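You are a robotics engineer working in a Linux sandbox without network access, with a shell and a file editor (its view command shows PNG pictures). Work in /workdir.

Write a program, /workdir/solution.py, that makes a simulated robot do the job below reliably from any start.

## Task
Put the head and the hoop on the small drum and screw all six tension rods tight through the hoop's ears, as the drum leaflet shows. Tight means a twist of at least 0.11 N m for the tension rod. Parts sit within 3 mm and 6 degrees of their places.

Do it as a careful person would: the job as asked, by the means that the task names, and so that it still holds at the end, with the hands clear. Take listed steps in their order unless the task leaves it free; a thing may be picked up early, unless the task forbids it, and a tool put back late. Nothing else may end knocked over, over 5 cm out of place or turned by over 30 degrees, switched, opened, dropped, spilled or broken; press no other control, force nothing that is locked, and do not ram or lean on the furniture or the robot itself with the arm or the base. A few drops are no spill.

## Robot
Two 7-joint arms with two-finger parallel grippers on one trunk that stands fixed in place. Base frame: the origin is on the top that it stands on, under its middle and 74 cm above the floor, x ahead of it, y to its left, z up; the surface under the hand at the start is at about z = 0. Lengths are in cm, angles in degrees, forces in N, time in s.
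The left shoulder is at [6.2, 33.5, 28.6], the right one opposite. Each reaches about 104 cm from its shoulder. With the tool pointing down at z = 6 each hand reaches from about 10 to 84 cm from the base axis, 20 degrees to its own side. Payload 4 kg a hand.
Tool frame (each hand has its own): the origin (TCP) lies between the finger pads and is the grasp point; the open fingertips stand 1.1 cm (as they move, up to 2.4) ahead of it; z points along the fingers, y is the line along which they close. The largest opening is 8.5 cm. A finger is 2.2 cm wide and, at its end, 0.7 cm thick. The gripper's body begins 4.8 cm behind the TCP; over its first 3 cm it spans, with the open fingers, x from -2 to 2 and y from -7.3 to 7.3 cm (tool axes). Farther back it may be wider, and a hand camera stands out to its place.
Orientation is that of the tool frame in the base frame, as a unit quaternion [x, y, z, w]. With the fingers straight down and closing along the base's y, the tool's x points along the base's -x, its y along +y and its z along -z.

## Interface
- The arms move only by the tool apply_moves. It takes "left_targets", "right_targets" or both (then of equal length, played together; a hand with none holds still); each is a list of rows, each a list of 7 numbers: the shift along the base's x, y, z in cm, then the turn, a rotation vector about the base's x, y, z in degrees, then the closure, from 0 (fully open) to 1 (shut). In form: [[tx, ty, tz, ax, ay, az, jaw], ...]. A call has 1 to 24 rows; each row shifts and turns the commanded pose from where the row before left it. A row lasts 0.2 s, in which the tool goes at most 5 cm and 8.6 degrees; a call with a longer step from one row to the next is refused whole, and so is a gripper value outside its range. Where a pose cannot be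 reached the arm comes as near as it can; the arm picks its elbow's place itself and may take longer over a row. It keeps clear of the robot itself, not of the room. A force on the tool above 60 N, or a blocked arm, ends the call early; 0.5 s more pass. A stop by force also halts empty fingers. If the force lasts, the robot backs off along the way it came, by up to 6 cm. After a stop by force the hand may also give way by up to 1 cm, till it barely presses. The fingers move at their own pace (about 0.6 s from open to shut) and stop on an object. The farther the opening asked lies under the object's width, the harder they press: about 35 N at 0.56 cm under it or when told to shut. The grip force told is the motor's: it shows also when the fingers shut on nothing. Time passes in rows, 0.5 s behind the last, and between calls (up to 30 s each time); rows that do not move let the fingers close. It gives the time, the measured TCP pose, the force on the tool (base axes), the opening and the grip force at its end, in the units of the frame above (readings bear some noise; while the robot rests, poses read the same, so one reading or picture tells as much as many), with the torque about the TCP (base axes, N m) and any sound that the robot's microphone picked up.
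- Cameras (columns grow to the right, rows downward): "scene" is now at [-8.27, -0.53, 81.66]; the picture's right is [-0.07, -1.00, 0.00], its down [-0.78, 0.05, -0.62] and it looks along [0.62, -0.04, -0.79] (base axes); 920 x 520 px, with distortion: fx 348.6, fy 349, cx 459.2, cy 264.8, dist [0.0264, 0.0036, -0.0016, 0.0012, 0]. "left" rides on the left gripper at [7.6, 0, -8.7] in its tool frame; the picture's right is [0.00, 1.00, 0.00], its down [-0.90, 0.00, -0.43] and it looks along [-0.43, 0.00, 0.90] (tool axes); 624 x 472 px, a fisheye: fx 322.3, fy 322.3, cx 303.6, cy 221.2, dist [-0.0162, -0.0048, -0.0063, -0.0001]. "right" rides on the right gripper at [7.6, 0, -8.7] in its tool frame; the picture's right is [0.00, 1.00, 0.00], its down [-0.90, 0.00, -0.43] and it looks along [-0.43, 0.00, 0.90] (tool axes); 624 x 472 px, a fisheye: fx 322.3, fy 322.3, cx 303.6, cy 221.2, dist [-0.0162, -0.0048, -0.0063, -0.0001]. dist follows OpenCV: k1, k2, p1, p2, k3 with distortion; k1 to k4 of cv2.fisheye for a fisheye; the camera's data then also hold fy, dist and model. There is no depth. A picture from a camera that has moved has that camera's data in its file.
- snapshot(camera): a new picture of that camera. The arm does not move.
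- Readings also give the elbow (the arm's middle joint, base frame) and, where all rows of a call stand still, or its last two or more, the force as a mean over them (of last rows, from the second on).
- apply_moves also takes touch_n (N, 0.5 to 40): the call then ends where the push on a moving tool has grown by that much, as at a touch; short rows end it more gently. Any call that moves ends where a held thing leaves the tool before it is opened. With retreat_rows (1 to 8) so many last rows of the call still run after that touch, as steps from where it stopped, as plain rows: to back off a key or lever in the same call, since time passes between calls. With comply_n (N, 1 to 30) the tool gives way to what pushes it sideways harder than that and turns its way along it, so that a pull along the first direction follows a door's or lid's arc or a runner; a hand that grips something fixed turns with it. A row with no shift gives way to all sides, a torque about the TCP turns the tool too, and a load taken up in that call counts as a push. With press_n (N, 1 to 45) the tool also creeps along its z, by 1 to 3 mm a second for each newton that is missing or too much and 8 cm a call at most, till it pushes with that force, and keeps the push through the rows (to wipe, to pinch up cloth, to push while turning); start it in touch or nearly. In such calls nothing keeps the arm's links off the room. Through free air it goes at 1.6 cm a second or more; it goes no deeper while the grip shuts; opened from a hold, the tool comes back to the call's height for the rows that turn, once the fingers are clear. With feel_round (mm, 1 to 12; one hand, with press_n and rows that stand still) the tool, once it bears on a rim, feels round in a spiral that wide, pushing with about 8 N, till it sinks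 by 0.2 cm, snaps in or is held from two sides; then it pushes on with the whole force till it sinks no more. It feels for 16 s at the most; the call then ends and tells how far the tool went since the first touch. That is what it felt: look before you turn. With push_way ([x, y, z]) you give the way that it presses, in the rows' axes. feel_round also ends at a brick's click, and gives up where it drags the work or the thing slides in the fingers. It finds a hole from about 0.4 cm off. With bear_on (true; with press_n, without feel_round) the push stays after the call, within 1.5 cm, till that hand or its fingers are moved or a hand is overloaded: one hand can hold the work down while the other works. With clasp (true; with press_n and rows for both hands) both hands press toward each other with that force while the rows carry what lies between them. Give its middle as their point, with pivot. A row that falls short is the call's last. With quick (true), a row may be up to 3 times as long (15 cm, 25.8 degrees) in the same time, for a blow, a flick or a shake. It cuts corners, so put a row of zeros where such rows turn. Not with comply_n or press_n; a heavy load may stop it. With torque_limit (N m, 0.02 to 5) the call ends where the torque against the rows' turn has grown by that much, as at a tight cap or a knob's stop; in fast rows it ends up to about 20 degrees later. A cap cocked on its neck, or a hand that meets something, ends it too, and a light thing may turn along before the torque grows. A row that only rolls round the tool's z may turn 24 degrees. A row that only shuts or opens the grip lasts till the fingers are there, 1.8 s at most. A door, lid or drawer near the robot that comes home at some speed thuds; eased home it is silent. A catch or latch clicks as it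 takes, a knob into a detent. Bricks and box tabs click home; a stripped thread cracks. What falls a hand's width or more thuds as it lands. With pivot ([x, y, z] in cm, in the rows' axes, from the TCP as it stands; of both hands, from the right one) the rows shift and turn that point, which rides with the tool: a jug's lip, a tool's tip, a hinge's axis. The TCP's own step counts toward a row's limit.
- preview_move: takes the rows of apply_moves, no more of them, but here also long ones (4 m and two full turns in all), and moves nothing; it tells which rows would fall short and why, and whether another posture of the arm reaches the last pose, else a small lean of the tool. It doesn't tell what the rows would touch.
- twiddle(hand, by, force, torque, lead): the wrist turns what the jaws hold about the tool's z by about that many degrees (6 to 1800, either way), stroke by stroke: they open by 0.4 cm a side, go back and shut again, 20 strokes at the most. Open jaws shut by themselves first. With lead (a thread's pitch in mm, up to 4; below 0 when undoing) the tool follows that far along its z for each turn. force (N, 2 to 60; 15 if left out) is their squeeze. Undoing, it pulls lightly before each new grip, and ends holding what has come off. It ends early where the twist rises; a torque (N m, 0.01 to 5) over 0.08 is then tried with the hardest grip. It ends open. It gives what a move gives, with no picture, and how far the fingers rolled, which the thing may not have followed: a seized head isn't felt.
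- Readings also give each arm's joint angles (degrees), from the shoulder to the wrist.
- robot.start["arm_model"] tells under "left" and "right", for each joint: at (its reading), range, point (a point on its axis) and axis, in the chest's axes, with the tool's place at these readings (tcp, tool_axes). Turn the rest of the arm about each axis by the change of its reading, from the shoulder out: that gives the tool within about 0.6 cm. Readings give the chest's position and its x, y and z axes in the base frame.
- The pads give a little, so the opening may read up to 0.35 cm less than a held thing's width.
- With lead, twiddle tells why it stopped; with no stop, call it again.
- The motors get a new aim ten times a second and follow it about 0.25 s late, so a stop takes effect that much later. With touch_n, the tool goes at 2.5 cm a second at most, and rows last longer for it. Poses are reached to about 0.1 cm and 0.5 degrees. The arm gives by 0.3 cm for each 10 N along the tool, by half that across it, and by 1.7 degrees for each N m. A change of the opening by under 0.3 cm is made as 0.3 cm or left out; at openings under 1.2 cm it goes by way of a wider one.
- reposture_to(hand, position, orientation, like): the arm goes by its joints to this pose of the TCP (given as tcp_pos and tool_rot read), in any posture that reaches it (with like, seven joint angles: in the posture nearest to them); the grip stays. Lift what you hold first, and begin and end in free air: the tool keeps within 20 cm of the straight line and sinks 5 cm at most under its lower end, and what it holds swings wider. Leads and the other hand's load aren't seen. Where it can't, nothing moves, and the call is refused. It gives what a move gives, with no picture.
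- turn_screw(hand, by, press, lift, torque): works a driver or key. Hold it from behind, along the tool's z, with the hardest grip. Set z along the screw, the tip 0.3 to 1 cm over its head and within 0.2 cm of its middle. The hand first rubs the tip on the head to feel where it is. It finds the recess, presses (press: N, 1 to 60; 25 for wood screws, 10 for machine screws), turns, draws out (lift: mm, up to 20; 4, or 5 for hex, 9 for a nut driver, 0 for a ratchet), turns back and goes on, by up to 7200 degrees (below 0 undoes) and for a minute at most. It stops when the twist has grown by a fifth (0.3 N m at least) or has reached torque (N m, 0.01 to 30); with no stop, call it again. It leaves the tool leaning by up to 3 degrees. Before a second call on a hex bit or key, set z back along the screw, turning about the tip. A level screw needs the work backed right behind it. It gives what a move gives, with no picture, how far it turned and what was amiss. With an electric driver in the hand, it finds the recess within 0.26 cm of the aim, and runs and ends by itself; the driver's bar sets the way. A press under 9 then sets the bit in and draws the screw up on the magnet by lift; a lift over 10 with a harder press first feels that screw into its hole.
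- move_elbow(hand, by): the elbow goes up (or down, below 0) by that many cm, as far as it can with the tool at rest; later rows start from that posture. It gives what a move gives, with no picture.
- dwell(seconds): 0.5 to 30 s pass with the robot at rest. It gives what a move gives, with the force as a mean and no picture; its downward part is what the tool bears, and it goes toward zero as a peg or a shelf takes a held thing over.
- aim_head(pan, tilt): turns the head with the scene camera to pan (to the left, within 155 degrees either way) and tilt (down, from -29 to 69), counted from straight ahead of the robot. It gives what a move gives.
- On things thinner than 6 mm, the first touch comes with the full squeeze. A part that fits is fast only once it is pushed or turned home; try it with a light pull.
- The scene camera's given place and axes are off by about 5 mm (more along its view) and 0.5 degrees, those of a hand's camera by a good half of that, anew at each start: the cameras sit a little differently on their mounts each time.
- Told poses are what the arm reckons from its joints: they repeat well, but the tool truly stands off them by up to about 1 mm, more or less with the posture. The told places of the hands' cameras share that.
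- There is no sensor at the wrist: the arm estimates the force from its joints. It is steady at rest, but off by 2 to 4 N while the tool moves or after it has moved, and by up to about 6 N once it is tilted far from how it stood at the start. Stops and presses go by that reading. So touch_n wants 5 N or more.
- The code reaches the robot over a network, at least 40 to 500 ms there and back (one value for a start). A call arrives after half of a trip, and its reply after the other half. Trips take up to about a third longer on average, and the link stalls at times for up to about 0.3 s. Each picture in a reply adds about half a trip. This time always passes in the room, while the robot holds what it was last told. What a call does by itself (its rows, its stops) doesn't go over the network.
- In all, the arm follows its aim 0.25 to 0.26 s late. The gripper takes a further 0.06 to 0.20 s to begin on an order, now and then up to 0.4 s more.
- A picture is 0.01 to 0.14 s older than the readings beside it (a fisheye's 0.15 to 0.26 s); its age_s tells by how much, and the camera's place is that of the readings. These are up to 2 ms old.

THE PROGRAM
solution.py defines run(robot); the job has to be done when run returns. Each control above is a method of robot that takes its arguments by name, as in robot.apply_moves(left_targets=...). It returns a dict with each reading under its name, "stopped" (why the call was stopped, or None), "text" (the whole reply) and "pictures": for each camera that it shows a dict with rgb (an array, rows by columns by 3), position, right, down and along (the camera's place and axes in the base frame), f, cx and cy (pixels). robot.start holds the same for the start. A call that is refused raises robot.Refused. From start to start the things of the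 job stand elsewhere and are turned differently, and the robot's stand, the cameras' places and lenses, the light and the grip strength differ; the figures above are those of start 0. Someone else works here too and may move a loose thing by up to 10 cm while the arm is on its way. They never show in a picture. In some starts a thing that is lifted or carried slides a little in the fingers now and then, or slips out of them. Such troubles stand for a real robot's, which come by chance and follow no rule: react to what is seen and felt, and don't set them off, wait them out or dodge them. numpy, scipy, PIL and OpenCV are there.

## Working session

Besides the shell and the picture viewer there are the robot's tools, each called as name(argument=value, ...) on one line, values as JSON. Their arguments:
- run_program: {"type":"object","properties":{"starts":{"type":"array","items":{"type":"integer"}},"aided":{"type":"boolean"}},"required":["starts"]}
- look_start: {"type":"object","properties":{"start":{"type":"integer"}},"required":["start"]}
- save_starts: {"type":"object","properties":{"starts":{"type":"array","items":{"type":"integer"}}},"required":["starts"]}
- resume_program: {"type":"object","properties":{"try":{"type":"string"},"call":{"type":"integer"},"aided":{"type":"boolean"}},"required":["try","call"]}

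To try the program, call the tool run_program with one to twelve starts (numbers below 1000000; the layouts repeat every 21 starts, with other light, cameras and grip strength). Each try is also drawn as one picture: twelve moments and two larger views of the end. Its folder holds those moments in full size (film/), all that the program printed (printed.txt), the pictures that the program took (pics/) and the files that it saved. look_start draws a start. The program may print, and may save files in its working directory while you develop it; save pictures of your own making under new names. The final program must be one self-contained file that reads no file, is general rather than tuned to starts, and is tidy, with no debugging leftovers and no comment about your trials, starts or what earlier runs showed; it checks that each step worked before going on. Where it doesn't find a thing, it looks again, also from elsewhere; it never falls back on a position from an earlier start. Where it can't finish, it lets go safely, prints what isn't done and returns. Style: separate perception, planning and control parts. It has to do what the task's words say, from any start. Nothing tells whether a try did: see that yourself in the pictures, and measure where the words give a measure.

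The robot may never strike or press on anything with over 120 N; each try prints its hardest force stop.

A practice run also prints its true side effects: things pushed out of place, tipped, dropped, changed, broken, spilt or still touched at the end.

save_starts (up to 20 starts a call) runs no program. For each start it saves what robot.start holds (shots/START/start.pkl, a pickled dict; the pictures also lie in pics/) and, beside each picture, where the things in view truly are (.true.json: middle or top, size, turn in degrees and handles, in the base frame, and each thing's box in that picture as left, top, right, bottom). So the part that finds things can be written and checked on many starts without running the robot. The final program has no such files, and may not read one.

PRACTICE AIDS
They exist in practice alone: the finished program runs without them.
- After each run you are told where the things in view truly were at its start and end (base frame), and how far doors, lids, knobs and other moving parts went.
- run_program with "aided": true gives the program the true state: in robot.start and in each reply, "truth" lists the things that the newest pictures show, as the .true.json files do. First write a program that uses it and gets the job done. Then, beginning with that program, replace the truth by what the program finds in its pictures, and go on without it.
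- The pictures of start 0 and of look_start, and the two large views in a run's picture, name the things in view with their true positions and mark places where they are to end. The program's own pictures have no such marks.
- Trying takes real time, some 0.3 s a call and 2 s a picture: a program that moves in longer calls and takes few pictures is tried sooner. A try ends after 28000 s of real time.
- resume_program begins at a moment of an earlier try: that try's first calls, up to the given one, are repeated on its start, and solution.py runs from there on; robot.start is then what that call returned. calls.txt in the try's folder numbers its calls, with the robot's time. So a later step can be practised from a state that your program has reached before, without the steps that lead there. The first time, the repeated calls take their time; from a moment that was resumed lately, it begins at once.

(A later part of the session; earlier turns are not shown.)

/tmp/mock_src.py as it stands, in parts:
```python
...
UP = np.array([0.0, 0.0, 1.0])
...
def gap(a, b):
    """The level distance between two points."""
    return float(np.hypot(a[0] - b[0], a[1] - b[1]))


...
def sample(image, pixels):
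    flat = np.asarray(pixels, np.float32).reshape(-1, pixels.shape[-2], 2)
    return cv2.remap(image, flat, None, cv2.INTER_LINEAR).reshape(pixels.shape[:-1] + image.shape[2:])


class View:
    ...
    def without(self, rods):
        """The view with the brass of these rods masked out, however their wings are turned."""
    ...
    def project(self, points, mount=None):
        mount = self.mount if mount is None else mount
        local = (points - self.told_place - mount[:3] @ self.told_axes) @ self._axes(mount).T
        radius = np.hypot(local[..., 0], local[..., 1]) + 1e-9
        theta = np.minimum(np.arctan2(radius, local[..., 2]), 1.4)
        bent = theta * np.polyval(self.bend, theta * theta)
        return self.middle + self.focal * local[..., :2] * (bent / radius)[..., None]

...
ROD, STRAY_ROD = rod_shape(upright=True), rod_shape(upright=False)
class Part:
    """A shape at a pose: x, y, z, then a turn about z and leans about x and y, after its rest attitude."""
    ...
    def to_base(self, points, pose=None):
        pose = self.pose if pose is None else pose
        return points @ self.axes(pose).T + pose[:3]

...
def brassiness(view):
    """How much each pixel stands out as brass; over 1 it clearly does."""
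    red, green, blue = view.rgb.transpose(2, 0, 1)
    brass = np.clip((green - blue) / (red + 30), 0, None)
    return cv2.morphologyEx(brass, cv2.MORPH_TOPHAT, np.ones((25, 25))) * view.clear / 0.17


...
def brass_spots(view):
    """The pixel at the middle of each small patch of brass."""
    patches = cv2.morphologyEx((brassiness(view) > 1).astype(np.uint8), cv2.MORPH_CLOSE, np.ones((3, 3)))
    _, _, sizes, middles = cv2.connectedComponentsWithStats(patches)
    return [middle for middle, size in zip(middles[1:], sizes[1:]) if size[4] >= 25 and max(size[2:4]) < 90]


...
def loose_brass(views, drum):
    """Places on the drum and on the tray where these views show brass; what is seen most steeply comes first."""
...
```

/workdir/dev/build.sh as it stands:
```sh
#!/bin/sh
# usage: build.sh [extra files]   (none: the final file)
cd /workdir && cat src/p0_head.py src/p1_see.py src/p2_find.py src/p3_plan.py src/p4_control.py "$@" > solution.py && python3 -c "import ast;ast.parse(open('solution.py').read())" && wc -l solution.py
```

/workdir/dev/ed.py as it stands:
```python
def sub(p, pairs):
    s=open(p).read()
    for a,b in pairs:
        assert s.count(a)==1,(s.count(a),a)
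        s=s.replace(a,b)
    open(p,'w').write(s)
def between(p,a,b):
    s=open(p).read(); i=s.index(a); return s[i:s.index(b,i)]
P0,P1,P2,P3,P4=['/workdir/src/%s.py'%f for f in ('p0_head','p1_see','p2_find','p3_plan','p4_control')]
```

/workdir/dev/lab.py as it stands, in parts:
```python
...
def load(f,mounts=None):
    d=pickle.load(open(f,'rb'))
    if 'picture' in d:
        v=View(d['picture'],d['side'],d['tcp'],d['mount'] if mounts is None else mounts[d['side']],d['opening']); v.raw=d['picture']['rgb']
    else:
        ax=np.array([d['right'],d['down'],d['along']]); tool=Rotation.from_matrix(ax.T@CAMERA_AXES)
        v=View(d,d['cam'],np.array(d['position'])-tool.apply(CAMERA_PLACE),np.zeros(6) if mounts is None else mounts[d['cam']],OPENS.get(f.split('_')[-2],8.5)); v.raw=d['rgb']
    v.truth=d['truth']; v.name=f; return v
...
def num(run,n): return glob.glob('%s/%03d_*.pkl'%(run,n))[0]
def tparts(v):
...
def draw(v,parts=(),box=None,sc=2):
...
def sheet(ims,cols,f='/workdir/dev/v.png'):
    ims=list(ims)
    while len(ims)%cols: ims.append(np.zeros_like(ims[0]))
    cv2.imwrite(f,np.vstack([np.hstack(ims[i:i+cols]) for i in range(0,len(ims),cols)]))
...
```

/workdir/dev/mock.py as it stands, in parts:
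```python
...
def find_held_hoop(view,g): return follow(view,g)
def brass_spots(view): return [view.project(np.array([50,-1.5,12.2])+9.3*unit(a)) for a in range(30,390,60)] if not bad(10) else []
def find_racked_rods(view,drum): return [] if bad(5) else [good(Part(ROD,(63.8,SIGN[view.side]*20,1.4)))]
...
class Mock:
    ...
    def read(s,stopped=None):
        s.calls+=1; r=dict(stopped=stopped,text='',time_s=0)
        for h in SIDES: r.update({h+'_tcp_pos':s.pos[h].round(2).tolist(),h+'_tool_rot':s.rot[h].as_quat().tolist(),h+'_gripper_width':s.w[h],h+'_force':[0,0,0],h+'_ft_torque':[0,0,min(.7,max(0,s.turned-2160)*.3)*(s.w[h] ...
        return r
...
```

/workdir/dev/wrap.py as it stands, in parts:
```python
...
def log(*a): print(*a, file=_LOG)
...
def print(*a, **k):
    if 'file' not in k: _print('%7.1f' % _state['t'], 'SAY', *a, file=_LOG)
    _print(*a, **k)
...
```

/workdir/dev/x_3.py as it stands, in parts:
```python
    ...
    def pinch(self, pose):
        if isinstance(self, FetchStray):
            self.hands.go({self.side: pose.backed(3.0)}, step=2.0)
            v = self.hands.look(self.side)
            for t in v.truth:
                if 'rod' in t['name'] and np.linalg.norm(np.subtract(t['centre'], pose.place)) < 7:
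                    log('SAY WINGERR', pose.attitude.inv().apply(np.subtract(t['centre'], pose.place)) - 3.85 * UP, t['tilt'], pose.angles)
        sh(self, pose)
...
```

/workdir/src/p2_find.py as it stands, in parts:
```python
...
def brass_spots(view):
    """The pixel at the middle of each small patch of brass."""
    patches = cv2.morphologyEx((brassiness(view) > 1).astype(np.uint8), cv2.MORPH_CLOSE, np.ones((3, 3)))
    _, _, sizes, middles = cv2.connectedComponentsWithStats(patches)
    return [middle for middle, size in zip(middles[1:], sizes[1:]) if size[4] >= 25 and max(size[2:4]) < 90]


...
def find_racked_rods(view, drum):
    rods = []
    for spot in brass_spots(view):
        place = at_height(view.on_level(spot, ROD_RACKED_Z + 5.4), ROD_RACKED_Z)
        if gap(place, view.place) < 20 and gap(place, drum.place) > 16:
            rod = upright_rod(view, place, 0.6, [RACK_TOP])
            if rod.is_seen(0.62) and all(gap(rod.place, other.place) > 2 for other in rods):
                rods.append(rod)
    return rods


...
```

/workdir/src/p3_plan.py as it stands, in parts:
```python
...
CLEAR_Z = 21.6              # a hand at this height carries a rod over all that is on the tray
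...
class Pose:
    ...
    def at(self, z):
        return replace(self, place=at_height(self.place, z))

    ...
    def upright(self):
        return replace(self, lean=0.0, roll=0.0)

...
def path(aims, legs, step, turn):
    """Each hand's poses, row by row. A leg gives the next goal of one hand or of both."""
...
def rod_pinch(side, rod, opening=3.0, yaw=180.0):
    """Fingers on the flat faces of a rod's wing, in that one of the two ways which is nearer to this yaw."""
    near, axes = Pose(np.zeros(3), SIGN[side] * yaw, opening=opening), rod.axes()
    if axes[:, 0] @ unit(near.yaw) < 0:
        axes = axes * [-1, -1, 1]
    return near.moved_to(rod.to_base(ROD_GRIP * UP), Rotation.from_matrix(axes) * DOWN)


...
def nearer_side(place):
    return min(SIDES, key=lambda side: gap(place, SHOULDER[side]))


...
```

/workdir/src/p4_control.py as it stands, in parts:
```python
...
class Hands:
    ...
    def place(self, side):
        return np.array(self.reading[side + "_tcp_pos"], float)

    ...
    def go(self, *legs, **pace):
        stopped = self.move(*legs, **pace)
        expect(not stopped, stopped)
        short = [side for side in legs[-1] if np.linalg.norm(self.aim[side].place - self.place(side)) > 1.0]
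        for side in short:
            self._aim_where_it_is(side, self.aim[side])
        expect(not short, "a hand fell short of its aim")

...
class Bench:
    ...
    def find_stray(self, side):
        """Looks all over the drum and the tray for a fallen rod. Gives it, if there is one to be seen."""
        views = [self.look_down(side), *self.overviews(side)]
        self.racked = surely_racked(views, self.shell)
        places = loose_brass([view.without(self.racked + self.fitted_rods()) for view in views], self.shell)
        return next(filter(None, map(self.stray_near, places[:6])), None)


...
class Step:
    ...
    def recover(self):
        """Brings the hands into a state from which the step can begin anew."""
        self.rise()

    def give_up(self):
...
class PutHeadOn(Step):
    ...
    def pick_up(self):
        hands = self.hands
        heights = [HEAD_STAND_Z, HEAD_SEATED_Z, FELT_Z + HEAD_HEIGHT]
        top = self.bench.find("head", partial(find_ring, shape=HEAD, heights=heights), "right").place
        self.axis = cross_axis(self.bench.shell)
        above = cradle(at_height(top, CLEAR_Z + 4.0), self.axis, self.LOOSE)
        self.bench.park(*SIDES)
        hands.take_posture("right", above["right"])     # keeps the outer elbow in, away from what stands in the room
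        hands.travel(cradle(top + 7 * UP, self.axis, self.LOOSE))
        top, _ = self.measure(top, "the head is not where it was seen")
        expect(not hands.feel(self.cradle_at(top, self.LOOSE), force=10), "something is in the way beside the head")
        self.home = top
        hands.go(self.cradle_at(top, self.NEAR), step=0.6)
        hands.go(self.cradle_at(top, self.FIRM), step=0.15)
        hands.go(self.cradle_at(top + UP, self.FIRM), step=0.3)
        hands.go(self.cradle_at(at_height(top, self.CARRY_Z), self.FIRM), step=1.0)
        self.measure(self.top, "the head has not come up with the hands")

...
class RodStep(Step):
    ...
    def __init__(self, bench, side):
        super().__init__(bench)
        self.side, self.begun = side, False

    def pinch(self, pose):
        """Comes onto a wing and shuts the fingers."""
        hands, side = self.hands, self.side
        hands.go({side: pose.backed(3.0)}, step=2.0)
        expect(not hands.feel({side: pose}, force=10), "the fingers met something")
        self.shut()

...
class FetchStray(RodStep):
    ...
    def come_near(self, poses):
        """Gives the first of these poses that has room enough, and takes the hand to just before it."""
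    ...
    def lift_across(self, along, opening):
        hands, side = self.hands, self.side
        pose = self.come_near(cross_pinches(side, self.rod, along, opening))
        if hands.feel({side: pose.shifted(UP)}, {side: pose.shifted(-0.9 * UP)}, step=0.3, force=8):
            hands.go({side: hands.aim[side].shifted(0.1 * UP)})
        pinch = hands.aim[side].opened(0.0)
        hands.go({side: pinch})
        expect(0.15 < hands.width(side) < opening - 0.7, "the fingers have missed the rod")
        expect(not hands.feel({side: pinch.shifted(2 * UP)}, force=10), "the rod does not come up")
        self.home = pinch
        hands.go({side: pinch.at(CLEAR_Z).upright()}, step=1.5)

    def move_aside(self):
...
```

```bash
cd /workdir/runs/026_start9; n=$(grep -n "fell short" log.txt | head -1 | cut -d: -f1); sed -n "$((n-9)),$((n+16))p" log.txt | cut -c1-270
```

```text
    TARGET [58.51  0.64 12.  ] ('lean 38', 'heading -85')
    FIT stray 79 rod [57.9   3.67  7.95  9.3   2.02 -2.9 ] collar 20/31 shank 25/37 stem 25/29 wing 80/87 ERR [-0.02 -0.01 -0.07] yaw 86.3 tilt 39
  496.1 FitRod.fetch.FetchStray.draw_out.come_near.approach left 13  P [58.49, -2.83, 21.52] A -78.2 -0.2 -0.0 F [-2.4, 0.4, 2.3] T [-0.18, -0.51, -0.01] w 2.24 J7 -134.2 E [33.0, 15.0, 56.0]
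    OFF left [ 0.    0.01 -0.08]
  498.5 FitRod.fetch.FetchStray.draw_out.come_near left 11 {'touch_n': 10} P [58.69, -2.94, 18.61] A -78.1 20.0 2.3 F [-3.5, 0.2, 2.9] T [-0.37, -0.59, -0.1] w 2.24 J7 -137.1 E [37.0, 7.0, 40.0]
    TEXT ['left hand out of reach, approached as far as the arm can: row 7 (row 7: joint 4, 6 at its end (1 is at the shoulder); short by 0.4 cm and 4.0 degrees)']
    OFF left [ 0.2  -0.1   2.18]
  499.2 FitRod.fetch.FetchStray.draw_out.pinch left 1  P [58.68, -2.94, 18.64] A -78.1 20.0 2.3 F [-3.5, 0.2, 2.9] T [-0.41, -0.57, -0.08] w 2.24 J7 -137.1 E [37.0, 7.0, 40.0]
    OFF left [ 0.19 -0.1   2.21]
  499.2 SAY Trouble while picking up a fallen rod: a hand fell short of its aim
  500.2 FitRod.fetch.recover left 1  P [58.68, -2.94, 18.64] A -78.1 20.0 2.3 F [-3.4, 0.5, 2.9] T [-0.43, -0.56, -0.1] w 3.84 J7 -137.1 E [37.0, 7.0, 40.0]
    OFF left [0. 0. 0.]
  501.3 FitRod.fetch.recover.rise left 2  P [58.79, -2.98, 19.32] A -78.4 19.7 2.8 F [-3.3, 0.6, 1.7] T [-0.34, -0.46, -0.17] w 3.84 J7 -136.7 E [37.0, 7.0, 41.0]
    TEXT ['left hand out of reach, approached as far as the arm can: row 1 (row 1: joint 4, 6 at its end (1 is at the shoulder); short by 0.9 cm and 1.0 degrees)']
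    OFF left [ 0.11 -0.04 -2.28]
  501.3 SAY Trouble while picking up a fallen rod: a hand fell short of its aim
  502.1 FitRod.fetch.recover left 1  P [58.79, -2.96, 19.24] A -78.4 19.7 2.8 F [-2.1, 0.5, 1.4] T [-0.26, -0.22, -0.05] w 3.84 J7 -136.7 E [37.0, 7.0, 40.0]
    OFF left [ 0.    0.02 -0.08]
  502.8 FitRod.fetch.recover.rise left 2  P [58.83, -2.91, 19.69] A -78.4 19.7 3.0 F [-3.5, 2.0, 1.4] T [-0.48, -0.52, -0.19] w 3.84 J7 -136.1 E [37.0, 7.0, 40.0]
    TEXT ['left hand out of reach, approached as far as the arm can: row 1 (row 1: joint 4, 6 at its end (1 is at the shoulder); short by 0.7 cm and 0.0 degrees)']
    OFF left [ 0.04  0.07 -1.91]
  502.8 SAY Trouble while picking up a fallen rod: a hand fell short of its aim
  503.6 FitRod.fetch.recover left 1  P [58.81, -2.93, 19.7] A -78.5 19.5 3.0 F [-3.5, 1.9, 1.4] T [-0.46, -0.51, -0.17] w 3.84 J7 -136.1 E [37.0, 7.0, 40.0]
    OFF left [-0.02 -0.02  0.01]
  504.4 FitRod.fetch.recover.rise left 1  P [58.92, -2.99, 20.5] A -78.3 19.1 3.5 F [-2.1, -0.7, 3.7] T [-0.19, -0.48, -0.04] w 3.84 J7 -136.2 E [37.0, 7.0, 41.0]
    TEXT ['left hand out of reach, approached as far as the arm can: row 1 (row 1: joint 4, 6 at its end (1 is at the shoulder); short by 1.1 cm and 1.0 degrees)']
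```

```bash
cd /workdir/runs/026_start7; awk '/Rod 5 is/{f=1} f' log.txt | grep -E "SAY DROP|LOOSE|TARGET" | cut -c1-200 | head -12; grep -B8 "the rod is not where" log.txt | grep -E "FIT|LOOK" | cut -c1-220;  cd ../026_start3;  awk '/Rod 4 is/{f=1} f' log.txt | grep -E "SAY DROP|LOOSE|TARGET|FIT (find_racked|upright|stray)" | cut -c1-200 | head -22
```

```text
SAY DROP ear right [ 37.22 -11.12  18.81]
    LOOSE []
    LOOSE []
    LOOSE []
    LOOSE []
    LOOSE []
    LOOSE []
    LOOSE []
  552.2 LOOK 81 FitRod.pick_up.find.overviews right [ 47.97 -30.62  28.96]
    FIT find_racked_rods 0.4s 81 rod [ 58.6  -22.94   1.4   -3.75   0.     0.  ] collar 5/10 end 19/32 facet 14/26 stem 4/5 wing 29/35 ERR [-0.3  -1.54 -0.05] yaw 3.3 tilt 0
  555.9 LOOK 82 FitRod.pick_up right [ 54.76 -22.95  13.21]
    FIT upright_rod 0.4s 82 rod [ 58.7  -23.44   1.4   89.09   0.     0.  ] collar 7/18 end 8/32 facet 5/26 stem 7/10 wing 41/71 ERR [-0.3   1.56 -0.35] yaw -89.9 tilt 89
  736.8 LOOK 116 FitRod.pick_up.find.overviews left [48.11 17.48 29.  ]
  738.0 LOOK 117 FitRod.pick_up.find.overviews right [ 48.07 -30.54  28.97]
    FIT find_racked_rods 0.2s 117 rod [ 58.38 -22.91   1.4   58.45   0.     0.  ] collar 1/5 end 27/32 facet 13/26 wing 23/35 ERR [-0.52 -1.51 -0.05] yaw -80.5 tilt 0
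  741.5 LOOK 118 FitRod.pick_up right [ 54.58 -22.88  13.22]
    FIT upright_rod 0.4s 118 rod [ 59.13 -22.92   1.4    0.02   0.     0.  ] collar 2/9 end 8/32 facet 0/26 wing 29/69 ERR [ 0.23 -1.52 -0.05] yaw 41.0 tilt 0
    FIT find_racked_rods 0.2s 96 rod [63.77 36.49  1.4   0.89  0.    0.  ] collar 8/8 end 18/32 facet 26/26 stem 0/2 wing 31/35 ERR [ 0.07 -0.01 -0.05] yaw 0.9 tilt 0
    FIT upright_rod 0.4s 97 rod [63.74 36.5   1.4   0.29  0.    0.  ] collar 13/13 end 25/32 facet 26/26 wing 61/71 ERR [ 0.04  0.   -0.05] yaw 0.3 tilt 0
SAY DROP low left [63.97 25.19 11.99]
    FIT find_racked_rods 0.2s 101 rod [64.26 24.48  1.4  55.29  0.    0.  ] collar 9/9 end 16/32 facet 26/26 stem 5/5 wing 25/36 ERR [ 0.26 -0.72 -3.05] yaw 0.3 tilt 0
    FIT find_racked_rods 0.2s 102 rod [ 63.87 -19.38   1.4   -0.     0.     0.  ] collar 8/8 end 16/32 facet 26/26 stem 1/2 wing 19/36 ERR [ 0.07  0.12 -0.05] yaw -0.0 tilt 0
    FIT find_racked_rods 0.2s 103 rod [64.32 25.7   1.4  55.32  0.    0.  ] collar 5/6 end 16/32 facet 26/26 wing 20/31 ERR [ 0.32  0.5  -3.05] yaw 0.3 tilt 0
    FIT find_racked_rods 0.2s 104 rod [ 63.89 -19.4    1.4   -0.11   0.     0.  ] collar 5/6 end 24/32 facet 26/26 wing 16/31 ERR [ 0.09  0.1  -0.05] yaw -0.1 tilt 0
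    FIT find_racked_rods 0.2s 105 rod [63.82 24.44  1.4  55.16  0.    0.  ] collar 5/6 end 22/32 facet 26/26 stem 1/1 wing 14/31 ERR [-0.18 -0.76 -3.05] yaw 0.2 tilt 0
    FIT find_racked_rods 0.3s 106 rod [ 63.87 -19.54   1.4    0.8    0.     0.  ] collar 9/12 end 19/32 facet 26/26 stem 4/7 wing 23/31 ERR [ 0.07 -0.04 -0.05] yaw 0.8 tilt 0
    LOOSE [[65.8, 27.4, 2.5]]
    TARGET [65.76 27.39  2.5 ] None
    FIT stray None
    FIT find_racked_rods 0.2s 111 rod [64.22 24.45  1.4  55.41  0.    0.  ] collar 9/9 end 17/32 facet 26/26 stem 5/5 wing 25/36 ERR [ 0.22 -0.75 -3.05] yaw 0.4 tilt 0
    FIT upright_rod 0.5s 112 rod [ 63.93  24.29   1.4  -35.85   0.     0.  ] collar 5/15 end 11/32 facet 6/26 stem 0/8 wing 14/71 ERR [-0.07 -0.91 -3.05] yaw 89.1 tilt 0
    FIT find_racked_rods 0.3s 115 rod [32.45  7.93  1.4  26.67  0.    0.  ] collar 7/13 end 25/32 facet 25/26 stem 2/11 wing 20/35 ERR [-9.55  4.03 -5.45] yaw -43.3 tilt 0
    FIT find_racked_rods 0.2s 116 rod [64.22 24.47  1.4  55.11  0.    0.  ] collar 9/9 end 16/32 facet 26/26 stem 5/5 wing 25/36 ERR [ 0.22 -0.73 -3.05] yaw 0.1 tilt 0
    FIT find_racked_rods 0.2s 117 rod [ 63.87 -19.36   1.4   -0.24   0.     0.  ] collar 7/7 end 23/32 facet 26/26 stem 1/2 wing 22/36 ERR [ 0.07  0.14 -0.05] yaw -0.2 tilt 0
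    FIT find_racked_rods 0.2s 118 rod [64.31 25.71  1.4  56.    0.    0.  ] collar 5/5 end 16/32 facet 26/26 wing 22/31 ERR [ 0.31  0.51 -3.05] yaw 1.0 tilt 0
    FIT find_racked_rods 0.2s 119 rod [ 63.9  -19.39   1.4   -0.23   0.     0.  ] collar 3/5 end 24/32 facet 26/26 wing 26/31 ERR [ 0.1   0.11 -0.05] yaw -0.2 tilt 0
    FIT find_racked_rods 0.2s 120 rod [63.82 24.42  1.4  55.14  0.    0.  ] collar 3/5 end 20/32 facet 26/26 stem 1/1 wing 15/31 ERR [-0.18 -0.78 -3.05] yaw 0.1 tilt 0
    FIT find_racked_rods 0.3s 121 rod [ 63.93 -19.54   1.4   -0.33   0.     0.  ] collar 8/11 end 28/32 facet 26/26 stem 3/7 wing 22/31 ERR [ 0.13 -0.04 -0.05] yaw -0.3 tilt 0
    LOOSE [[65.7, 27.4, 2.5], [68.5, 32.8, 2.5]]
```

```bash
cd /workdir/runs/026_start9; n=$(grep -n "fell short" log.txt | head -1 | cut -d: -f1); sed -n "$((n+17)),$((n+60))p" log.txt | grep -v "OFF" | sed 's/F \[.*\] w/w/' | cut -c1-210 | head -30; tail -8 log.txt | cut -c1-250
```

```text
  504.4 SAY Trouble while picking up a fallen rod: a hand fell short of its aim
  508.1 FitRod.fetch.FetchStray.look_again.stray_near.approach left 14  P [55.51, 7.27, 25.42] A -180.0 0.0 0.2 w 8.51 J7 -48.5 E [35.0, 31.0, 59.0]
  509.1 LOOK 80 FitRod.fetch.FetchStray.look_again.stray_near left [55.43  7.26 25.42]
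  510.5 FitRod.fetch.FetchStray.look_again.stray_near.approach left 3  P [59.27, -3.07, 25.38] A -179.9 -0.2 -0.0 w 8.51 J7 -46.4 E [38.0, 20.0, 52.0]
  511.6 LOOK 81 FitRod.fetch.FetchStray.look_again.stray_near left [59.27 -3.07 25.44]
    TARGET [58.12  1.24 11.12] ('lean 38', 'heading -85')
    FIT stray 81 rod [57.88  3.68  7.91  9.37  1.98 -2.9 ] collar 27/33 shank 25/40 stem 18/31 wing 80/90 ERR [-0.04  0.01 -0.11] yaw 86.4 tilt 39
  535.7 FitRod.fetch.FetchStray.draw_out.come_near.approach left 13  P [58.51, -2.79, 21.6] A -78.2 -0.1 -0.1 w 2.21 J7 -146.7 E [37.0, 20.0, 54.0]
  537.7 FitRod.fetch.FetchStray.draw_out.come_near left 11 {'touch_n': 10} P [58.66, -2.97, 18.6] A -78.3 20.1 2.5 w 2.21 J7 -137.7 E [37.0, 7.0, 41.0]
    TEXT ['left hand out of reach, approached as far as the arm can: row 7 (row 7: joint 4, 6 at its end (1 is at the shoulder); short by 0.4 cm and 4.0 degrees)']
  538.5 FitRod.fetch.FetchStray.draw_out.pinch left 1  P [58.67, -2.95, 18.61] A -78.3 20.1 2.5 w 2.21 J7 -137.7 E [37.0, 7.0, 41.0]
  538.5 SAY Trouble while picking up a fallen rod: a hand fell short of its aim
  539.5 FitRod.fetch.recover left 1  P [58.67, -2.95, 18.61] A -78.3 20.1 2.5 w 3.81 J7 -137.7 E [37.0, 7.0, 41.0]
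  540.3 FitRod.fetch.recover.rise left 2  P [58.79, -2.89, 19.21] A -78.3 19.6 2.5 w 3.81 J7 -137.0 E [37.0, 7.0, 41.0]
    TEXT ['left hand out of reach, approached as far as the arm can: row 1 (row 1: joint 4, 6 at its end (1 is at the shoulder); short by 0.9 cm and 1.0 degrees)']
  540.3 SAY Trouble while picking up a fallen rod: a hand fell short of its aim
  541.0 FitRod.fetch.recover left 1  P [58.79, -2.91, 19.24] A -78.3 19.5 2.6 w 3.81 J7 -137.0 E [37.0, 7.0, 41.0]
  541.8 FitRod.fetch.recover.rise left 2  P [58.8, -2.96, 19.7] A -78.2 19.5 3.0 w 3.81 J7 -136.5 E [37.0, 7.0, 41.0]
    TEXT ['left hand out of reach, approached as far as the arm can: row 1 (row 1: joint 4, 6 at its end (1 is at the shoulder); short by 0.7 cm and 0.0 degrees)']
  541.8 SAY Trouble while picking up a fallen rod: a hand fell short of its aim
  542.6 FitRod.fetch.recover left 1  P [58.8, -2.95, 19.68] A -78.2 19.5 3.0 w 3.81 J7 -136.5 E [37.0, 7.0, 41.0]
  543.4 FitRod.fetch.recover.rise left 1  P [58.92, -2.97, 20.46] A -78.6 18.9 3.3 w 3.81 J7 -136.3 E [37.0, 7.0, 41.0]
    TEXT ['left hand out of reach, approached as far as the arm can: row 1 (row 1: joint 4, 6 at its end (1 is at the shoulder); short by 1.1 cm and 1.0 degrees)']
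  543.4 SAY Trouble while picking up a fallen rod: a hand fell short of its aim
  543.4 SAY Trouble while screwing in rod 3: the fallen rod is not in the hand
  544.2 recover left 1  P [58.94, -2.94, 20.51] A -78.6 18.9 3.3 w 3.81 J7 -136.3 E [37.0, 7.0, 41.0]
  545.1 recover.rise left 1  P [59.07, -2.97, 21.42] A -78.4 18.4 3.9 w 3.81 J7 -136.0 E [37.0, 7.0, 42.0]
  549.5 FitRod.look_again.find_drum.find.overviews left 14  P [53.1, 22.21, 29.09] A -179.9 -0.2 -0.1 w 8.51 J7 -33.5 E [28.0, 40.0, 64.0]
  549.5 FitRod.look_again.find_drum.find.overviews right 14  P [53.07, -25.76, 28.98] A 179.9 0.0 0.1 w 8.48 J7 -12.1 E [23.0, -33.0, 67.0]
    TEXT ['left hand out of reach, approached as far as the arm can: row 1 (row 1: joint 4, 6 at its end (1 is at the shoulder); short by 1.3 cm and 0.0 degrees)']
    OFF left [ 0.    0.   -2.53]
  870.1 SAY Trouble while taking the hands clear: a hand fell short of its aim
  870.9 recover.rise left 2  P [58.39, -2.84, 19.08] A -78.6 20.6 2.5 F [-2.3, 0.1, 2.9] T [-0.35, -0.46, 0.08] w 8.48 J7 -136.3 E [37.0, 7.0, 40.0]
    TEXT ['left hand out of reach, approached as far as the arm can: row 1 (row 1: joint 4, 6 at its end (1 is at the shoulder); short by 1.3 cm and 0.0 degrees)']
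    OFF left [ 0.    0.   -2.52]
  870.9 SAY Trouble while taking the hands clear: a hand fell short of its aim
  870.9 SAY Not done: screwing in rod 3; screwing in rod 4; screwing in rod 5; screwing in rod 6; checking the finished drum; taking the hands clear
```

```bash
cd /workdir && awk '/Rod 5 is/{f=1} f' runs/026_start7/log.txt | grep -E "LOOK.*find_stray" | head -9 | awk '{print $3}' | tr '\n' ' ' > /tmp/ns; cat > /tmp/v.py <<'EOF'
exec(open('/workdir/dev/lab.py').read())
ims=[]
for n in map(int,open('/tmp/ns').read().split()):
    v=load(num('runs/026_start7',n)); c=v.project(np.array([36.1,-14.1,1.6])); print(n,v.side,v.tcp,c,[s.round() for s in brass_spots(v) if np.linalg.norm(s-c)<40], sample(brassiness(v),c+np.mgrid[-25:26,-25:26].T).max())
    c=np.clip(c.astype(int),70,[554,402]); ims.append(draw(v,[],(c[0]-70,c[1]-70,c[0]+70,c[1]+70),2))
sheet(ims,5)
EOF
python3 /tmp/v.py
```

```text
157 right [43.19 -9.4  22.79] [272.36 229.82] [] 0.0036802664
158 right [ 47.9  -30.53  29.03] [184.49 235.08] [] 1.1185584
159 left [47.95 17.46 28.93] [510.6  235.43] [] 0.039122872
160 right [ 52.   -19.99  33.  ] [265.51 247.93] [] 1.0825965
161 left [51.98 19.96 32.96] [504.9  244.44] [] 0.44074428
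162 right [ 57.98 -34.    32.98] [183.38 278.03] [] 0.92770207
163 left [58.04 33.96 32.94] [547.96 269.34] [] 0.8533274
164 right [ 44.97 -15.98  33.05] [293.13 203.07] [] 1.2255344
165 left [45.01 16.06 33.04] [496.02 204.99] [] 0.0
```

View /workdir/dev/v.png

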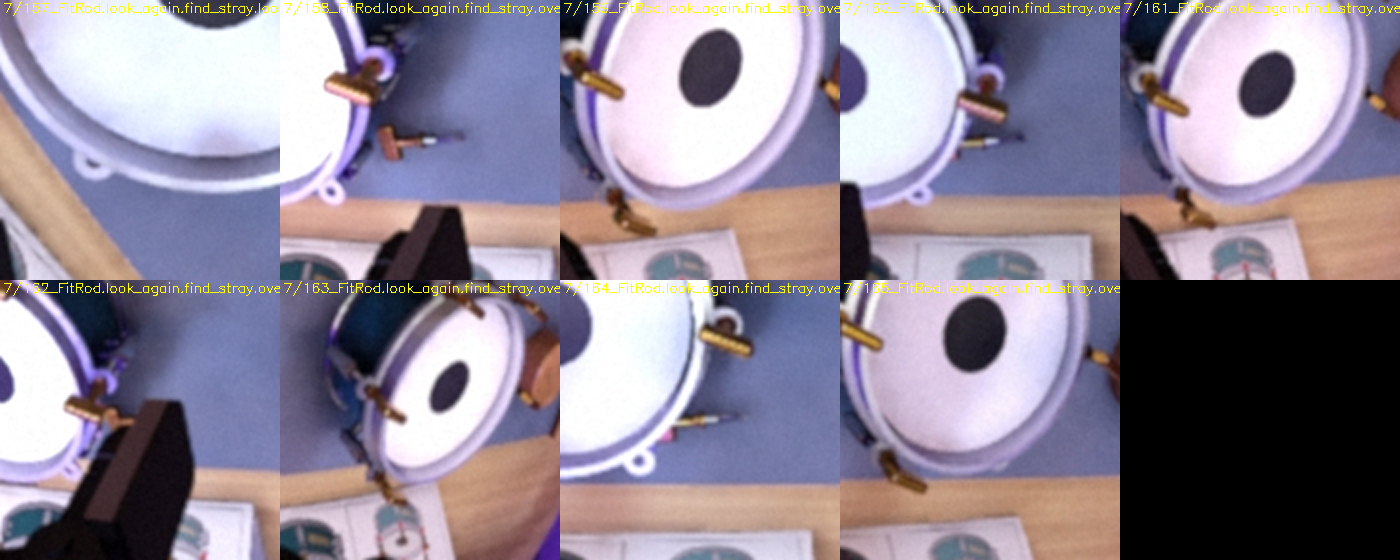

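```bash
cd /workdir && cat > dev/s10.py <<'EOF'
exec(open('/workdir/dev/lab.py').read())
def spots(b,thr,area):
    patches = cv2.morphologyEx((b > thr).astype(np.uint8), cv2.MORPH_CLOSE, np.ones((3, 3)))
    _, _, sizes, middles = cv2.connectedComponentsWithStats(patches)
    return [middle for middle, size in zip(middles[1:], sizes[1:]) if size[4] >= area and max(size[2:4]) < 90]
def warm(view):
    red, green, blue = view.rgb.transpose(2, 0, 1)
    w = np.clip(((red+green)/2 - blue) / (red + 30), 0, None)
    return cv2.morphologyEx(w, cv2.MORPH_TOPHAT, np.ones((25, 25))) * view.clear / 0.22
seen=set()
for run in sorted(sum((glob.glob('/workdir/runs/%s_*'%r) for r in sys.argv[1:]),[])):
    for l in open(run+'/log.txt'):
        if 'LOOK' in l: n=int(l.split()[2])
        if 'SAY DROP' in l: fresh=True
        if 'LOOSE' in l and fresh:
            fresh=False
            vs=[load(num(run,k)) for k in range(n-8,n+1)]
            T={u['name']+str(np.round(u['centre'])):u for v in vs for u in v.truth if 'rod' in u['name']}.values()
            up=lambda u: u['tilt']<2 and (abs(u['centre'][2]-4.7)<.2 or abs(u['centre'][2]-10)<.4)
            known=[Part(ROD,np.array(u['centre'],float)-3.3*UP) for u in T if up(u)]; S=[np.array(u['centre']) for u in T if not up(u) and u['centre'][2]>0]
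            drum=[tparts(v)['shell'] for v in vs if 'shell' in tparts(v)][0]
            ws=[v.without(known) for v in vs]; out=[]
            for f,thr,area in ((brassiness,1,25),(brassiness,1,8),(brassiness,.75,15),(warm,1,25)):
                brass_spots=lambda v: spots(f(v),thr,area)
                P=loose_brass(ws,drum); r=[next((i for i,p in enumerate(P) if gap(p,s)<4.5 and abs(p[2]-s[2])<4),'-') for s in S]
                out.append('%s/%d'%(','.join(map(str,r)),len(P)))
            print(run[-10:],n,' '.join('%-9s'%o for o in out),flush=True)
EOF
export OMP_NUM_THREADS=1; (python3 dev/s10.py 024 > /tmp/a0 2>&1 & python3 dev/s10.py 025 026 > /tmp/a1 2>&1; wait); cat /tmp/a0 /tmp/a1 | paste - - 
```

```text
024_start0 37 0/2       0/2       0/6       0/12     	024_start0 57 1/3       0/3       0/6       0/12     
024_start0 110 1,0/4     1,0/4     0,1/10    1,0/15   	024_start0 132 0,1/5     0,1/6     0,1/10    0,1/13   
024_start0 183 2,1,0/7   2,1,0/9   2,1,0/11  2,1,0/18 	024_start0 235 0,1,-/4   2,3,1/8   1,2,0/11  2,3,1/15 
024_start1 37 1/3       1/3       1/8       2/14     	024_start1 79 0/2       0/3       0/12      0/14     
024_start1 99 0/1       0/1       0/7       0/14     	024_start1 120 0,2/5     0,2/5     0,2/12    0,2/16   
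024_start1 141 1,2/3     1,2/3     0,1/12    0,1/14   	024_start1 301 2,0/7     2,0/7     2,0/17    2,0/15   
024_start3 37 0/3       0/3       0/15      0/16     	024_start3 57 1/2       1/2       2/9       4/12     
024_start3 114 3,0/6     3,0/6     4,0/13    5,0/17   	024_start3 134 2,0/4     2,0/4     3,0/12    4,0/13   
024_start3 197 3,2,1/6   3,2,1/6   4,2,1/13  5,4,1/14 	024_start3 254 6,1,2,3/7 6,2,3,0/7 8,3,4,0/15 8,2,4,0/16
024_start4 37 1/2       1/3       5/17      1/21     	024_start4 65 /0        /1        /14       /18      
024_start4 88 0/4       0/6       2/20      0/21     	024_start4 106 0/3       0/4       0/18      0/20     
024_start4 128 0/6       0/9       3/21      1/22     	025_start1 37 0/3       0/4       0/10      0/13     
025_start1 61 0/1       0/1       0/8       0/13     	025_start1 82 1,0/2     1,0/2     1,0/11    1,0/13   
025_start1 109 -,0/1     -,0/1     2,0/9     4,0/13   	025_start1 149 0/3       0/3       0/9       0/14     
025_start3 37 0/1       0/1       0/12      0/11     	025_start3 57 1/3       1/3       2/13      3/13     
025_start3 119 1,-/2     2,1/4     2,8/13    4,3/13   	025_start3 161 3,-,0,1/6 2,3,0,1/11 3,7,0,1/21 2,5,0,1/21
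025_start3 182 2,-,0,1/9 2,3,0,1/12 2,4,0,1/21 2,4,0,1/23	025_start5 41 1,0/13    1,0/16    1,0/15    1,0/17   
025_start5 61 0/8       0/11      0/13      0/17     	025_start5 86 0/9       0/10      0/13      0/17     
025_start5 116 2,0/10    1,0/11    1,0/14    1,0/17   	025_start6 46 1/2       1/2       1/9       1/15     
025_start6 68 0/1       0/1       0/5       2/16     	025_start6 88 /0        /0        /5        /12      
025_start6 105 /0        /0        /3        /14      	026_start3 40 0/1       0/1       0/9       0/12     
026_start3 60 2,0/3     2,0/4     3,0/12    4,0/14   	026_start3 84 0/1       0/1       0/6       0/11     
026_start3 108 -/2       -/4       -/9       -/11     	026_start3 221 0,-/2     0,-/2     0,-/10    0,-/13   
026_start7 37 /0        /0        /12       /11      	026_start7 54 0/1       0/1       0/13      0/9      
026_start7 73 1,0/2     1,0/2     1,0/11    1,0/11   	026_start7 108 0/1       0/1       0/10      0/12     
026_start7 145 0/2       0/3       0/11      0/16     	026_start7 165 -/0       1/2       3/10      -/11     
026_start8 41 0/3       0/4       0/10      0/12     	026_start8 65 0/2       0/4       0/10      0/13     
026_start8 85 1/3       1/3       1/12      1/11     	026_start8 109 0/5       0/6       0/12      0/14     
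026_start8 129 /1        /1        /9        /9       	026_start9 37 /0        /0        /6        /9       
026_start9 54 0/5       0/5       0/11      0/12     	026_start9 77 0/4       0/6       0/12      0/16     
```

```bash
cd /workdir && cat > /tmp/e.py <<'EOF'
import sys; sys.path.insert(0,'/workdir/dev')
from ed import *
sub(P2,[
('def brass_spots(view):','def brass_spots(view, least=25):'),
('size[4] >= 25','size[4] >= least'),
('''        for spot in brass_spots(view):
            high''','''        for spot in brass_spots(view, least=8):
            high'''),
])
sub(P4,[
('places[:6]','places[:8]'),
('''        self.side, self.begun = side, False

''','''        self.side, self.begun = side, False

    def rise(self):
        """A leaning hand may not reach far up, so it is set upright on the way."""
        aim = self.hands.aim[self.side]
        self.hands.go({self.side: aim.at(max(aim.place[2], CLEAR_Z)).upright()}, step=2.0)

'''),
('''        hands, side = self.hands, self.side
        self.pinch(self.come_near([rod_pinch(side''','''        hands = self.hands
        side = self.side = self.giver = nearer_side(self.rod.to_base(25 * UP))
        self.pinch(self.come_near([rod_pinch(side'''),
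('''        hands.go({side: pinch.at(CLEAR_Z).upright()}, step=1.5)
''','''        self.rise()
'''),
])
sub('/workdir/dev/mock.py',[('def brass_spots(view)','def brass_spots(view,least=0)')])
EOF
python3 /tmp/e.py; timeout 570 python3 dev/mock.py 40 3 2>&1 | cut -c1-150 | tail -4; echo "SEED=7; drops(['path','low','rack','rack','head','ear'])" > /tmp/x.py && dev/build.sh dev/wrap.py dev/x_3.py /tmp/x.py
```

```text
80 Trouble while checking the finished drum: not every rod is to be seen in its lug
40 Trouble while picking up a fallen rod: there is no room for a hand
33 Rod 3 is tight: it has borne 0.70 N m.
1957 solution.py
```

run_program(starts=[9,7,10,11], aided=true)

```text
start 9: the program ran to its end; ended at 1245 s after 741 calls; force stops 0; side effects: none; picture: runs/027_start9/film.png
truly, at the start (base frame, cm): drum head middle [47.0, -27.0, 4.5], turned 90.0 degrees; drum hoop middle [47.0, 24.0, 2.1], turned 90.0 degrees; tension rod middle [63.8, -16.5, 4.7], turned -180.0 degrees; tension rod middle [63.8, -23.0, 4.7], turned -180.0 degrees; tension rod middle [63.8, -29.5, 4.7], turned -180.0 degrees; tension rod middle [63.8, 13.5, 4.7], turned -180.0 degrees; tension rod middle [63.8, 20.0, 4.7], turned -180.0 degrees; tension rod middle [63.8, 26.5, 4.7], turned -180.0 degrees; small drum shell middle [50.0, -1.5, 5.3], turned 90.0 degrees; small drum tray middle [52.0, -1.5, 2.5], turned 90.0 degrees; drum leaflet middle [20.7, -2.3, 13.3], turned 94.0 degrees
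truly, at the end (base frame, cm): drum head middle [50.2, -1.7, 9.0], turned 88.0 degrees; drum hoop middle [50.2, -1.5, 10.1], turned 88.0 degrees; tension rod middle [58.4, 2.8, 10.1], turned 69.0 degrees; tension rod middle [49.9, -10.9, 10.1], turned 68.0 degrees; tension rod middle [58.1, -6.5, 10.1], turned 69.0 degrees; tension rod middle [50.5, 7.7, 10.1], turned -112.0 degrees; tension rod middle [42.3, 3.3, 10.1], turned -112.0 degrees; tension rod middle [42.0, -6.0, 10.1], turned -112.0 degrees; small drum shell middle [50.2, -1.6, 5.3], turned 88.0 degrees; small drum tray middle [52.0, -1.5, 2.5], turned 90.0 degrees; reel deck zero button middle [59.2, -67.5, 15.4], slid to -0.0 (shut 0.0, open 0.2); drum leaflet middle [20.7, -2.3, 13.3], turned 94.0 degrees
truly, parts that move: reel deck zero button slides from 0 (shut) to 2 (open) mm: -0 at the start, -0 to -0 on the way, -0 at the end; reel deck stop button slides from 0 (shut) to 2 (open) mm: -0 at the start, -0 to -0 on the way, -0 at the end; reel deck play button slides from 0 (shut) to 2 (open) mm: -0 at the start, -0 to -0 on the way, -0 at the end; reel deck wind button slides from 0 (shut) to 2 (open) mm: -0 at the start, -0 to -0 on the way, -0 at the end; reel deck rewind button slides from 0 (shut) to 2 (open) mm: -0 at the start, -0 to -0 on the way, -0 at the end
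Trouble while screwing in rod 1: dropped on purpose
Rod 1 is tight: it has borne 0.00 N m.
Trouble while screwing in rod 2: dropped on purpose
Rod 2 is tight: it has borne 0.00 N m.
Trouble while screwing in rod 3: dropped on purpose
Trouble while screwing in rod 3: the rod has slipped
Trouble while screwing in rod 3: the rod has slipped
Trouble while screwing in rod 3: the rod has slipped
Rod 3 is tight: it has borne 0.00 N m.
Trouble while screwing in rod 4: dropped on purpose
Rod 4 is tight: it has borne 0.00 N m.
Trouble while screwing in rod 5: dropped on purpose
Rod 5 is tight: it has borne 0.00 N m.
Trouble while screwing in rod 6: dropped on purpose
Rod 6 is tight: it has borne 0.00 N m.
The drum is assembled.

start 7: the program ran to its end; ended at 1469 s after 916 calls; force stops 0; side effects: none; picture: runs/027_start7/film.png
truly, at the start (base frame, cm): drum head middle [42.0, -32.0, 4.5], turned 90.0 degrees; drum hoop middle [42.0, 19.0, 2.1], turned 90.0 degrees; tension rod middle [58.8, -21.5, 4.7], turned -180.0 degrees; tension rod middle [58.8, -28.0, 4.7], turned -180.0 degrees; tension rod middle [58.8, -34.5, 4.7], turned -180.0 degrees; tension rod middle [58.8, 8.5, 4.7], turned -180.0 degrees; tension rod middle [58.8, 15.0, 4.7], turned -180.0 degrees; tension rod middle [58.8, 21.5, 4.7], turned -180.0 degrees; small drum shell middle [45.0, -6.5, 5.3], turned 90.0 degrees; small drum tray middle [47.0, -6.5, 2.5], turned 90.0 degrees; reel deck zero button middle [54.2, -72.5, 15.4], slid to -0.0 (shut 0.0, open 0.2); reel deck stop button middle [58.4, -72.5, 15.4], slid to -0.0 (shut 0.0, open 0.2); reel deck play button middle [62.6, -72.5, 15.4], slid to -0.0 (shut 0.0, open 0.2); reel deck wind button middle [66.8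, -72.5, 15.4], slid to -0.0 (shut 0.0, open 0.2); reel deck rewind button middle [71.0, -72.5, 15.4], slid to -0.0 (shut 0.0, open 0.2); drum leaflet middle [16.4, -1.6, 13.3], turned 92.0 degrees
truly, at the end (base frame, cm): drum head middle [44.8, -6.6, 9.0], turned 90.0 degrees; drum hoop middle [44.8, -6.6, 10.1], turned 90.0 degrees; tension rod middle [44.9, -16.0, 10.1], turned 69.0 degrees; tension rod middle [52.9, -11.3, 10.1], turned -110.0 degrees; tension rod middle [36.7, -2.1, 10.1], turned -110.0 degrees; tension rod middle [44.8, 2.6, 10.1], turned 70.0 degrees; tension rod middle [36.8, -11.4, 10.1], turned -110.0 degrees; tension rod middle [52.8, -2.0, 10.1], turned 70.0 degrees; small drum shell middle [44.8, -6.7, 5.3], turned 90.0 degrees; small drum tray middle [47.0, -6.5, 2.5], turned 90.0 degrees; drum leaflet middle [16.4, -1.6, 13.3], turned 92.0 degrees; reel deck zero button middle [54.2, -72.5, 15.4], slid to -0.0 (shut 0.0, open 0.2)
truly, parts that move: reel deck zero button slides from 0 (shut) to 2 (open) mm: -0 at the start, -0 to -0 on the way, -0 at the end; reel deck stop button slides from 0 (shut) to 2 (open) mm: -0 at the start, -0 to -0 on the way, -0 at the end; reel deck play button slides from 0 (shut) to 2 (open) mm: -0 at the start, -0 to -0 on the way, -0 at the end; reel deck wind button slides from 0 (shut) to 2 (open) mm: -0 at the start, -0 to -0 on the way, -0 at the end; reel deck rewind button slides from 0 (shut) to 2 (open) mm: -0 at the start, -0 to -0 on the way, -0 at the end
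Trouble while screwing in rod 1: dropped on purpose
Rod 1 is tight: it has borne 0.00 N m.
Trouble while screwing in rod 2: dropped on purpose
Rod 2 is tight: it has borne 0.00 N m.
Trouble while screwing in rod 3: dropped on purpose
Rod 3 is tight: it has borne 0.00 N m.
Trouble while screwing in rod 4: dropped on purpose
Rod 4 is tight: it has borne 0.00 N m.
Trouble while screwing in rod 5: dropped on purpose
Rod 5 is tight: it has borne 0.00 N m.
Trouble while screwing in rod 6: no rod is to be seen
Trouble while screwing in rod 6: no rod is to be seen
Trouble while screwing in rod 6: no rod is to be seen
Trouble while screwing in rod 6: no rod is to be seen
Trouble while screwing in rod 6: no rod is to be seen
Trouble while picking up a fallen rod: the fingers have missed the rod
Trouble while picking up a fallen rod: the fallen rod is not where it was seen
Trouble while screwing in rod 6: the fallen rod is not in the hand
Trouble while picking up a fallen rod: the fingers have missed the rod
Trouble while screwing in rod 6: dropped on purpose
Rod 6 is tight: it has borne 0.00 N m.
The drum is assembled.

start 10: the program ran to its end; ended at 1006 s after 597 calls; force stops 0; side effects: none; picture: runs/027_start10/film.png
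truly, at the start (base frame, cm): drum head middle [42.0, -32.0, 4.5], turned 90.0 degrees; drum hoop middle [42.0, 19.0, 2.1], turned 90.0 degrees; tension rod middle [58.8, -21.5, 4.7], turned -180.0 degrees; tension rod middle [58.8, -28.0, 4.7], turned -180.0 degrees; tension rod middle [58.8, -34.5, 4.7], turned -180.0 degrees; tension rod middle [58.8, 8.5, 4.7], turned -180.0 degrees; tension rod middle [58.8, 15.0, 4.7], turned -180.0 degrees; tension rod middle [58.8, 21.5, 4.7], turned -180.0 degrees; reel deck zero button middle [54.2, -72.5, 15.4], slid to -0.0 (shut 0.0, open 0.2); reel deck stop button middle [58.4, -72.5, 15.4], slid to -0.0 (shut 0.0, open 0.2); reel deck play button middle [62.6, -72.5, 15.4], slid to -0.0 (shut 0.0, open 0.2); small drum shell middle [45.0, -6.5, 5.3], turned 90.0 degrees; reel deck wind button middle [66.8, -72.5, 15.4], slid to -0.0 (shut 0.0, open 0.2); reel deck rewind button middle [71.0, -72.5, 15.4], slid to -0.0 (shut 0.0, open 0.2); small drum tray middle [47.0, -6.5, 2.5], turned 90.0 degrees; drum leaflet middle [16.8, -1.1, 13.3], turned 91.0 degrees
truly, at the end (base frame, cm): drum head middle [44.9, -6.5, 9.0], turned 88.0 degrees; drum hoop middle [44.9, -6.5, 10.1], turned 89.0 degrees; tension rod middle [45.0, 2.7, 10.1], turned -111.0 degrees; tension rod middle [36.9, -1.8, 10.1], turned -110.0 degrees; tension rod middle [36.8, -11.1, 10.1], turned -110.0 degrees; tension rod middle [44.7, -15.9, 10.1], turned 69.0 degrees; tension rod middle [53.0, -2.1, 10.1], turned 69.0 degrees; tension rod middle [52.9, -11.4, 10.1], turned 70.0 degrees; small drum shell middle [44.9, -6.6, 5.3], turned 89.0 degrees; small drum tray middle [47.0, -6.5, 2.5], turned 90.0 degrees; drum leaflet middle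 [16.8, -1.1, 13.3], turned 91.0 degrees; reel deck zero button middle [54.2, -72.5, 15.4], slid to -0.0 (shut 0.0, open 0.2)
truly, parts that move: reel deck zero button slides from 0 (shut) to 2 (open) mm: -0 at the start, -0 to -0 on the way, -0 at the end; reel deck stop button slides from 0 (shut) to 2 (open) mm: -0 at the start, -0 to -0 on the way, -0 at the end; reel deck play button slides from 0 (shut) to 2 (open) mm: -0 at the start, -0 to -0 on the way, -0 at the end; reel deck wind button slides from 0 (shut) to 2 (open) mm: -0 at the start, -0 to -0 on the way, -0 at the end; reel deck rewind button slides from 0 (shut) to 2 (open) mm: -0 at the start, -0 to -0 on the way, -0 at the end
Trouble while screwing in rod 1: dropped on purpose
Rod 1 is tight: it has borne 0.00 N m.
Trouble while screwing in rod 2: dropped on purpose
Rod 2 is tight: it has borne 0.00 N m.
Trouble while screwing in rod 3: dropped on purpose
Rod 3 is tight: it has borne 0.00 N m.
Trouble while screwing in rod 4: dropped on purpose
Rod 4 is tight: it has borne 0.00 N m.
Trouble while screwing in rod 5: dropped on purpose
Rod 5 is tight: it has borne 0.00 N m.
Trouble while screwing in rod 6: dropped on purpose
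Rod 6 is tight: it has borne 0.00 N m.
The drum is assembled.

start 11: the program ran to its end; ended at 1149 s after 656 calls; force stops 0; side effects: none; picture: runs/027_start11/film.png
truly, at the start (base frame, cm): drum head middle [47.0, -27.0, 4.5], turned 90.0 degrees; drum hoop middle [47.0, 24.0, 2.1], turned 90.0 degrees; tension rod middle [63.8, -16.5, 4.7], turned -180.0 degrees; tension rod middle [63.8, -23.0, 4.7], turned -180.0 degrees; tension rod middle [63.8, -29.5, 4.7], turned -180.0 degrees; tension rod middle [63.8, 13.5, 4.7], turned -180.0 degrees; tension rod middle [63.8, 20.0, 4.7], turned -180.0 degrees; tension rod middle [63.8, 26.5, 4.7], turned -180.0 degrees; small drum shell middle [50.0, -1.5, 5.3], turned 90.0 degrees; small drum tray middle [52.0, -1.5, 2.5], turned 90.0 degrees; drum leaflet middle [21.1, -5.2, 13.3], turned 92.0 degrees; reel deck zero button middle [59.2, -67.5, 15.4], slid to -0.0 (shut 0.0, open 0.2); reel deck stop button middle [63.4, -67.5, 15.4], slid to -0.0 (shut 0.0, open 0.2)
truly, at the end (base frame, cm): drum head middle [50.0, -1.1, 9.0], turned 88.0 degrees; drum hoop middle [50.0, -1.1, 10.1], turned 89.0 degrees; tension rod middle [42.0, 3.6, 10.1], turned -110.0 degrees; tension rod middle [50.1, 8.2, 10.1], turned -110.0 degrees; tension rod middle [42.0, -5.7, 10.1], turned -110.0 degrees; tension rod middle [50.0, -10.4, 10.1], turned 69.0 degrees; tension rod middle [58.2, 3.4, 10.1], turned 70.0 degrees; tension rod middle [58.1, -5.9, 10.1], turned -110.0 degrees; small drum shell middle [50.1, -1.1, 5.3], turned 89.0 degrees; small drum tray middle [52.0, -1.5, 2.5], turned 90.0 degrees; drum leaflet middle [21.1, -5.2, 13.3], turned 92.0 degrees
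truly, parts that move: reel deck zero button slides from 0 (shut) to 2 (open) mm: -0 at the start, -0 to -0 on the way, -0 at the end; reel deck stop button slides from 0 (shut) to 2 (open) mm: -0 at the start, -0 to -0 on the way, -0 at the end; reel deck play button slides from 0 (shut) to 2 (open) mm: -0 at the start, -0 to -0 on the way, -0 at the end; reel deck wind button slides from 0 (shut) to 2 (open) mm: -0 at the start, -0 to -0 on the way, -0 at the end; reel deck rewind button slides from 0 (shut) to 2 (open) mm: -0 at the start, -0 to -0 on the way, -0 at the end
Trouble while screwing in rod 1: dropped on purpose
Rod 1 is tight: it has borne 0.00 N m.
Trouble while screwing in rod 2: dropped on purpose
Rod 2 is tight: it has borne 0.00 N m.
Trouble while screwing in rod 3: dropped on purpose
Rod 3 is tight: it has borne 0.00 N m.
Trouble while screwing in rod 4: dropped on purpose
Rod 4 is tight: it has borne 0.00 N m.
Trouble while screwing in rod 5: dropped on purpose
Rod 5 is tight: it has borne 0.00 N m.
Trouble while screwing in rod 6: dropped on purpose
Trouble while picking up a fallen rod: stopped in row 4 (right hand): the held thing left the tool; the commanded pose is now the measured one
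Trouble while picking up a fallen rod: the fingers have missed the rod
Trouble while screwing in rod 6: the fallen rod is not in the hand
Rod 6 is tight: it has borne 0.00 N m.
The drum is assembled.
```

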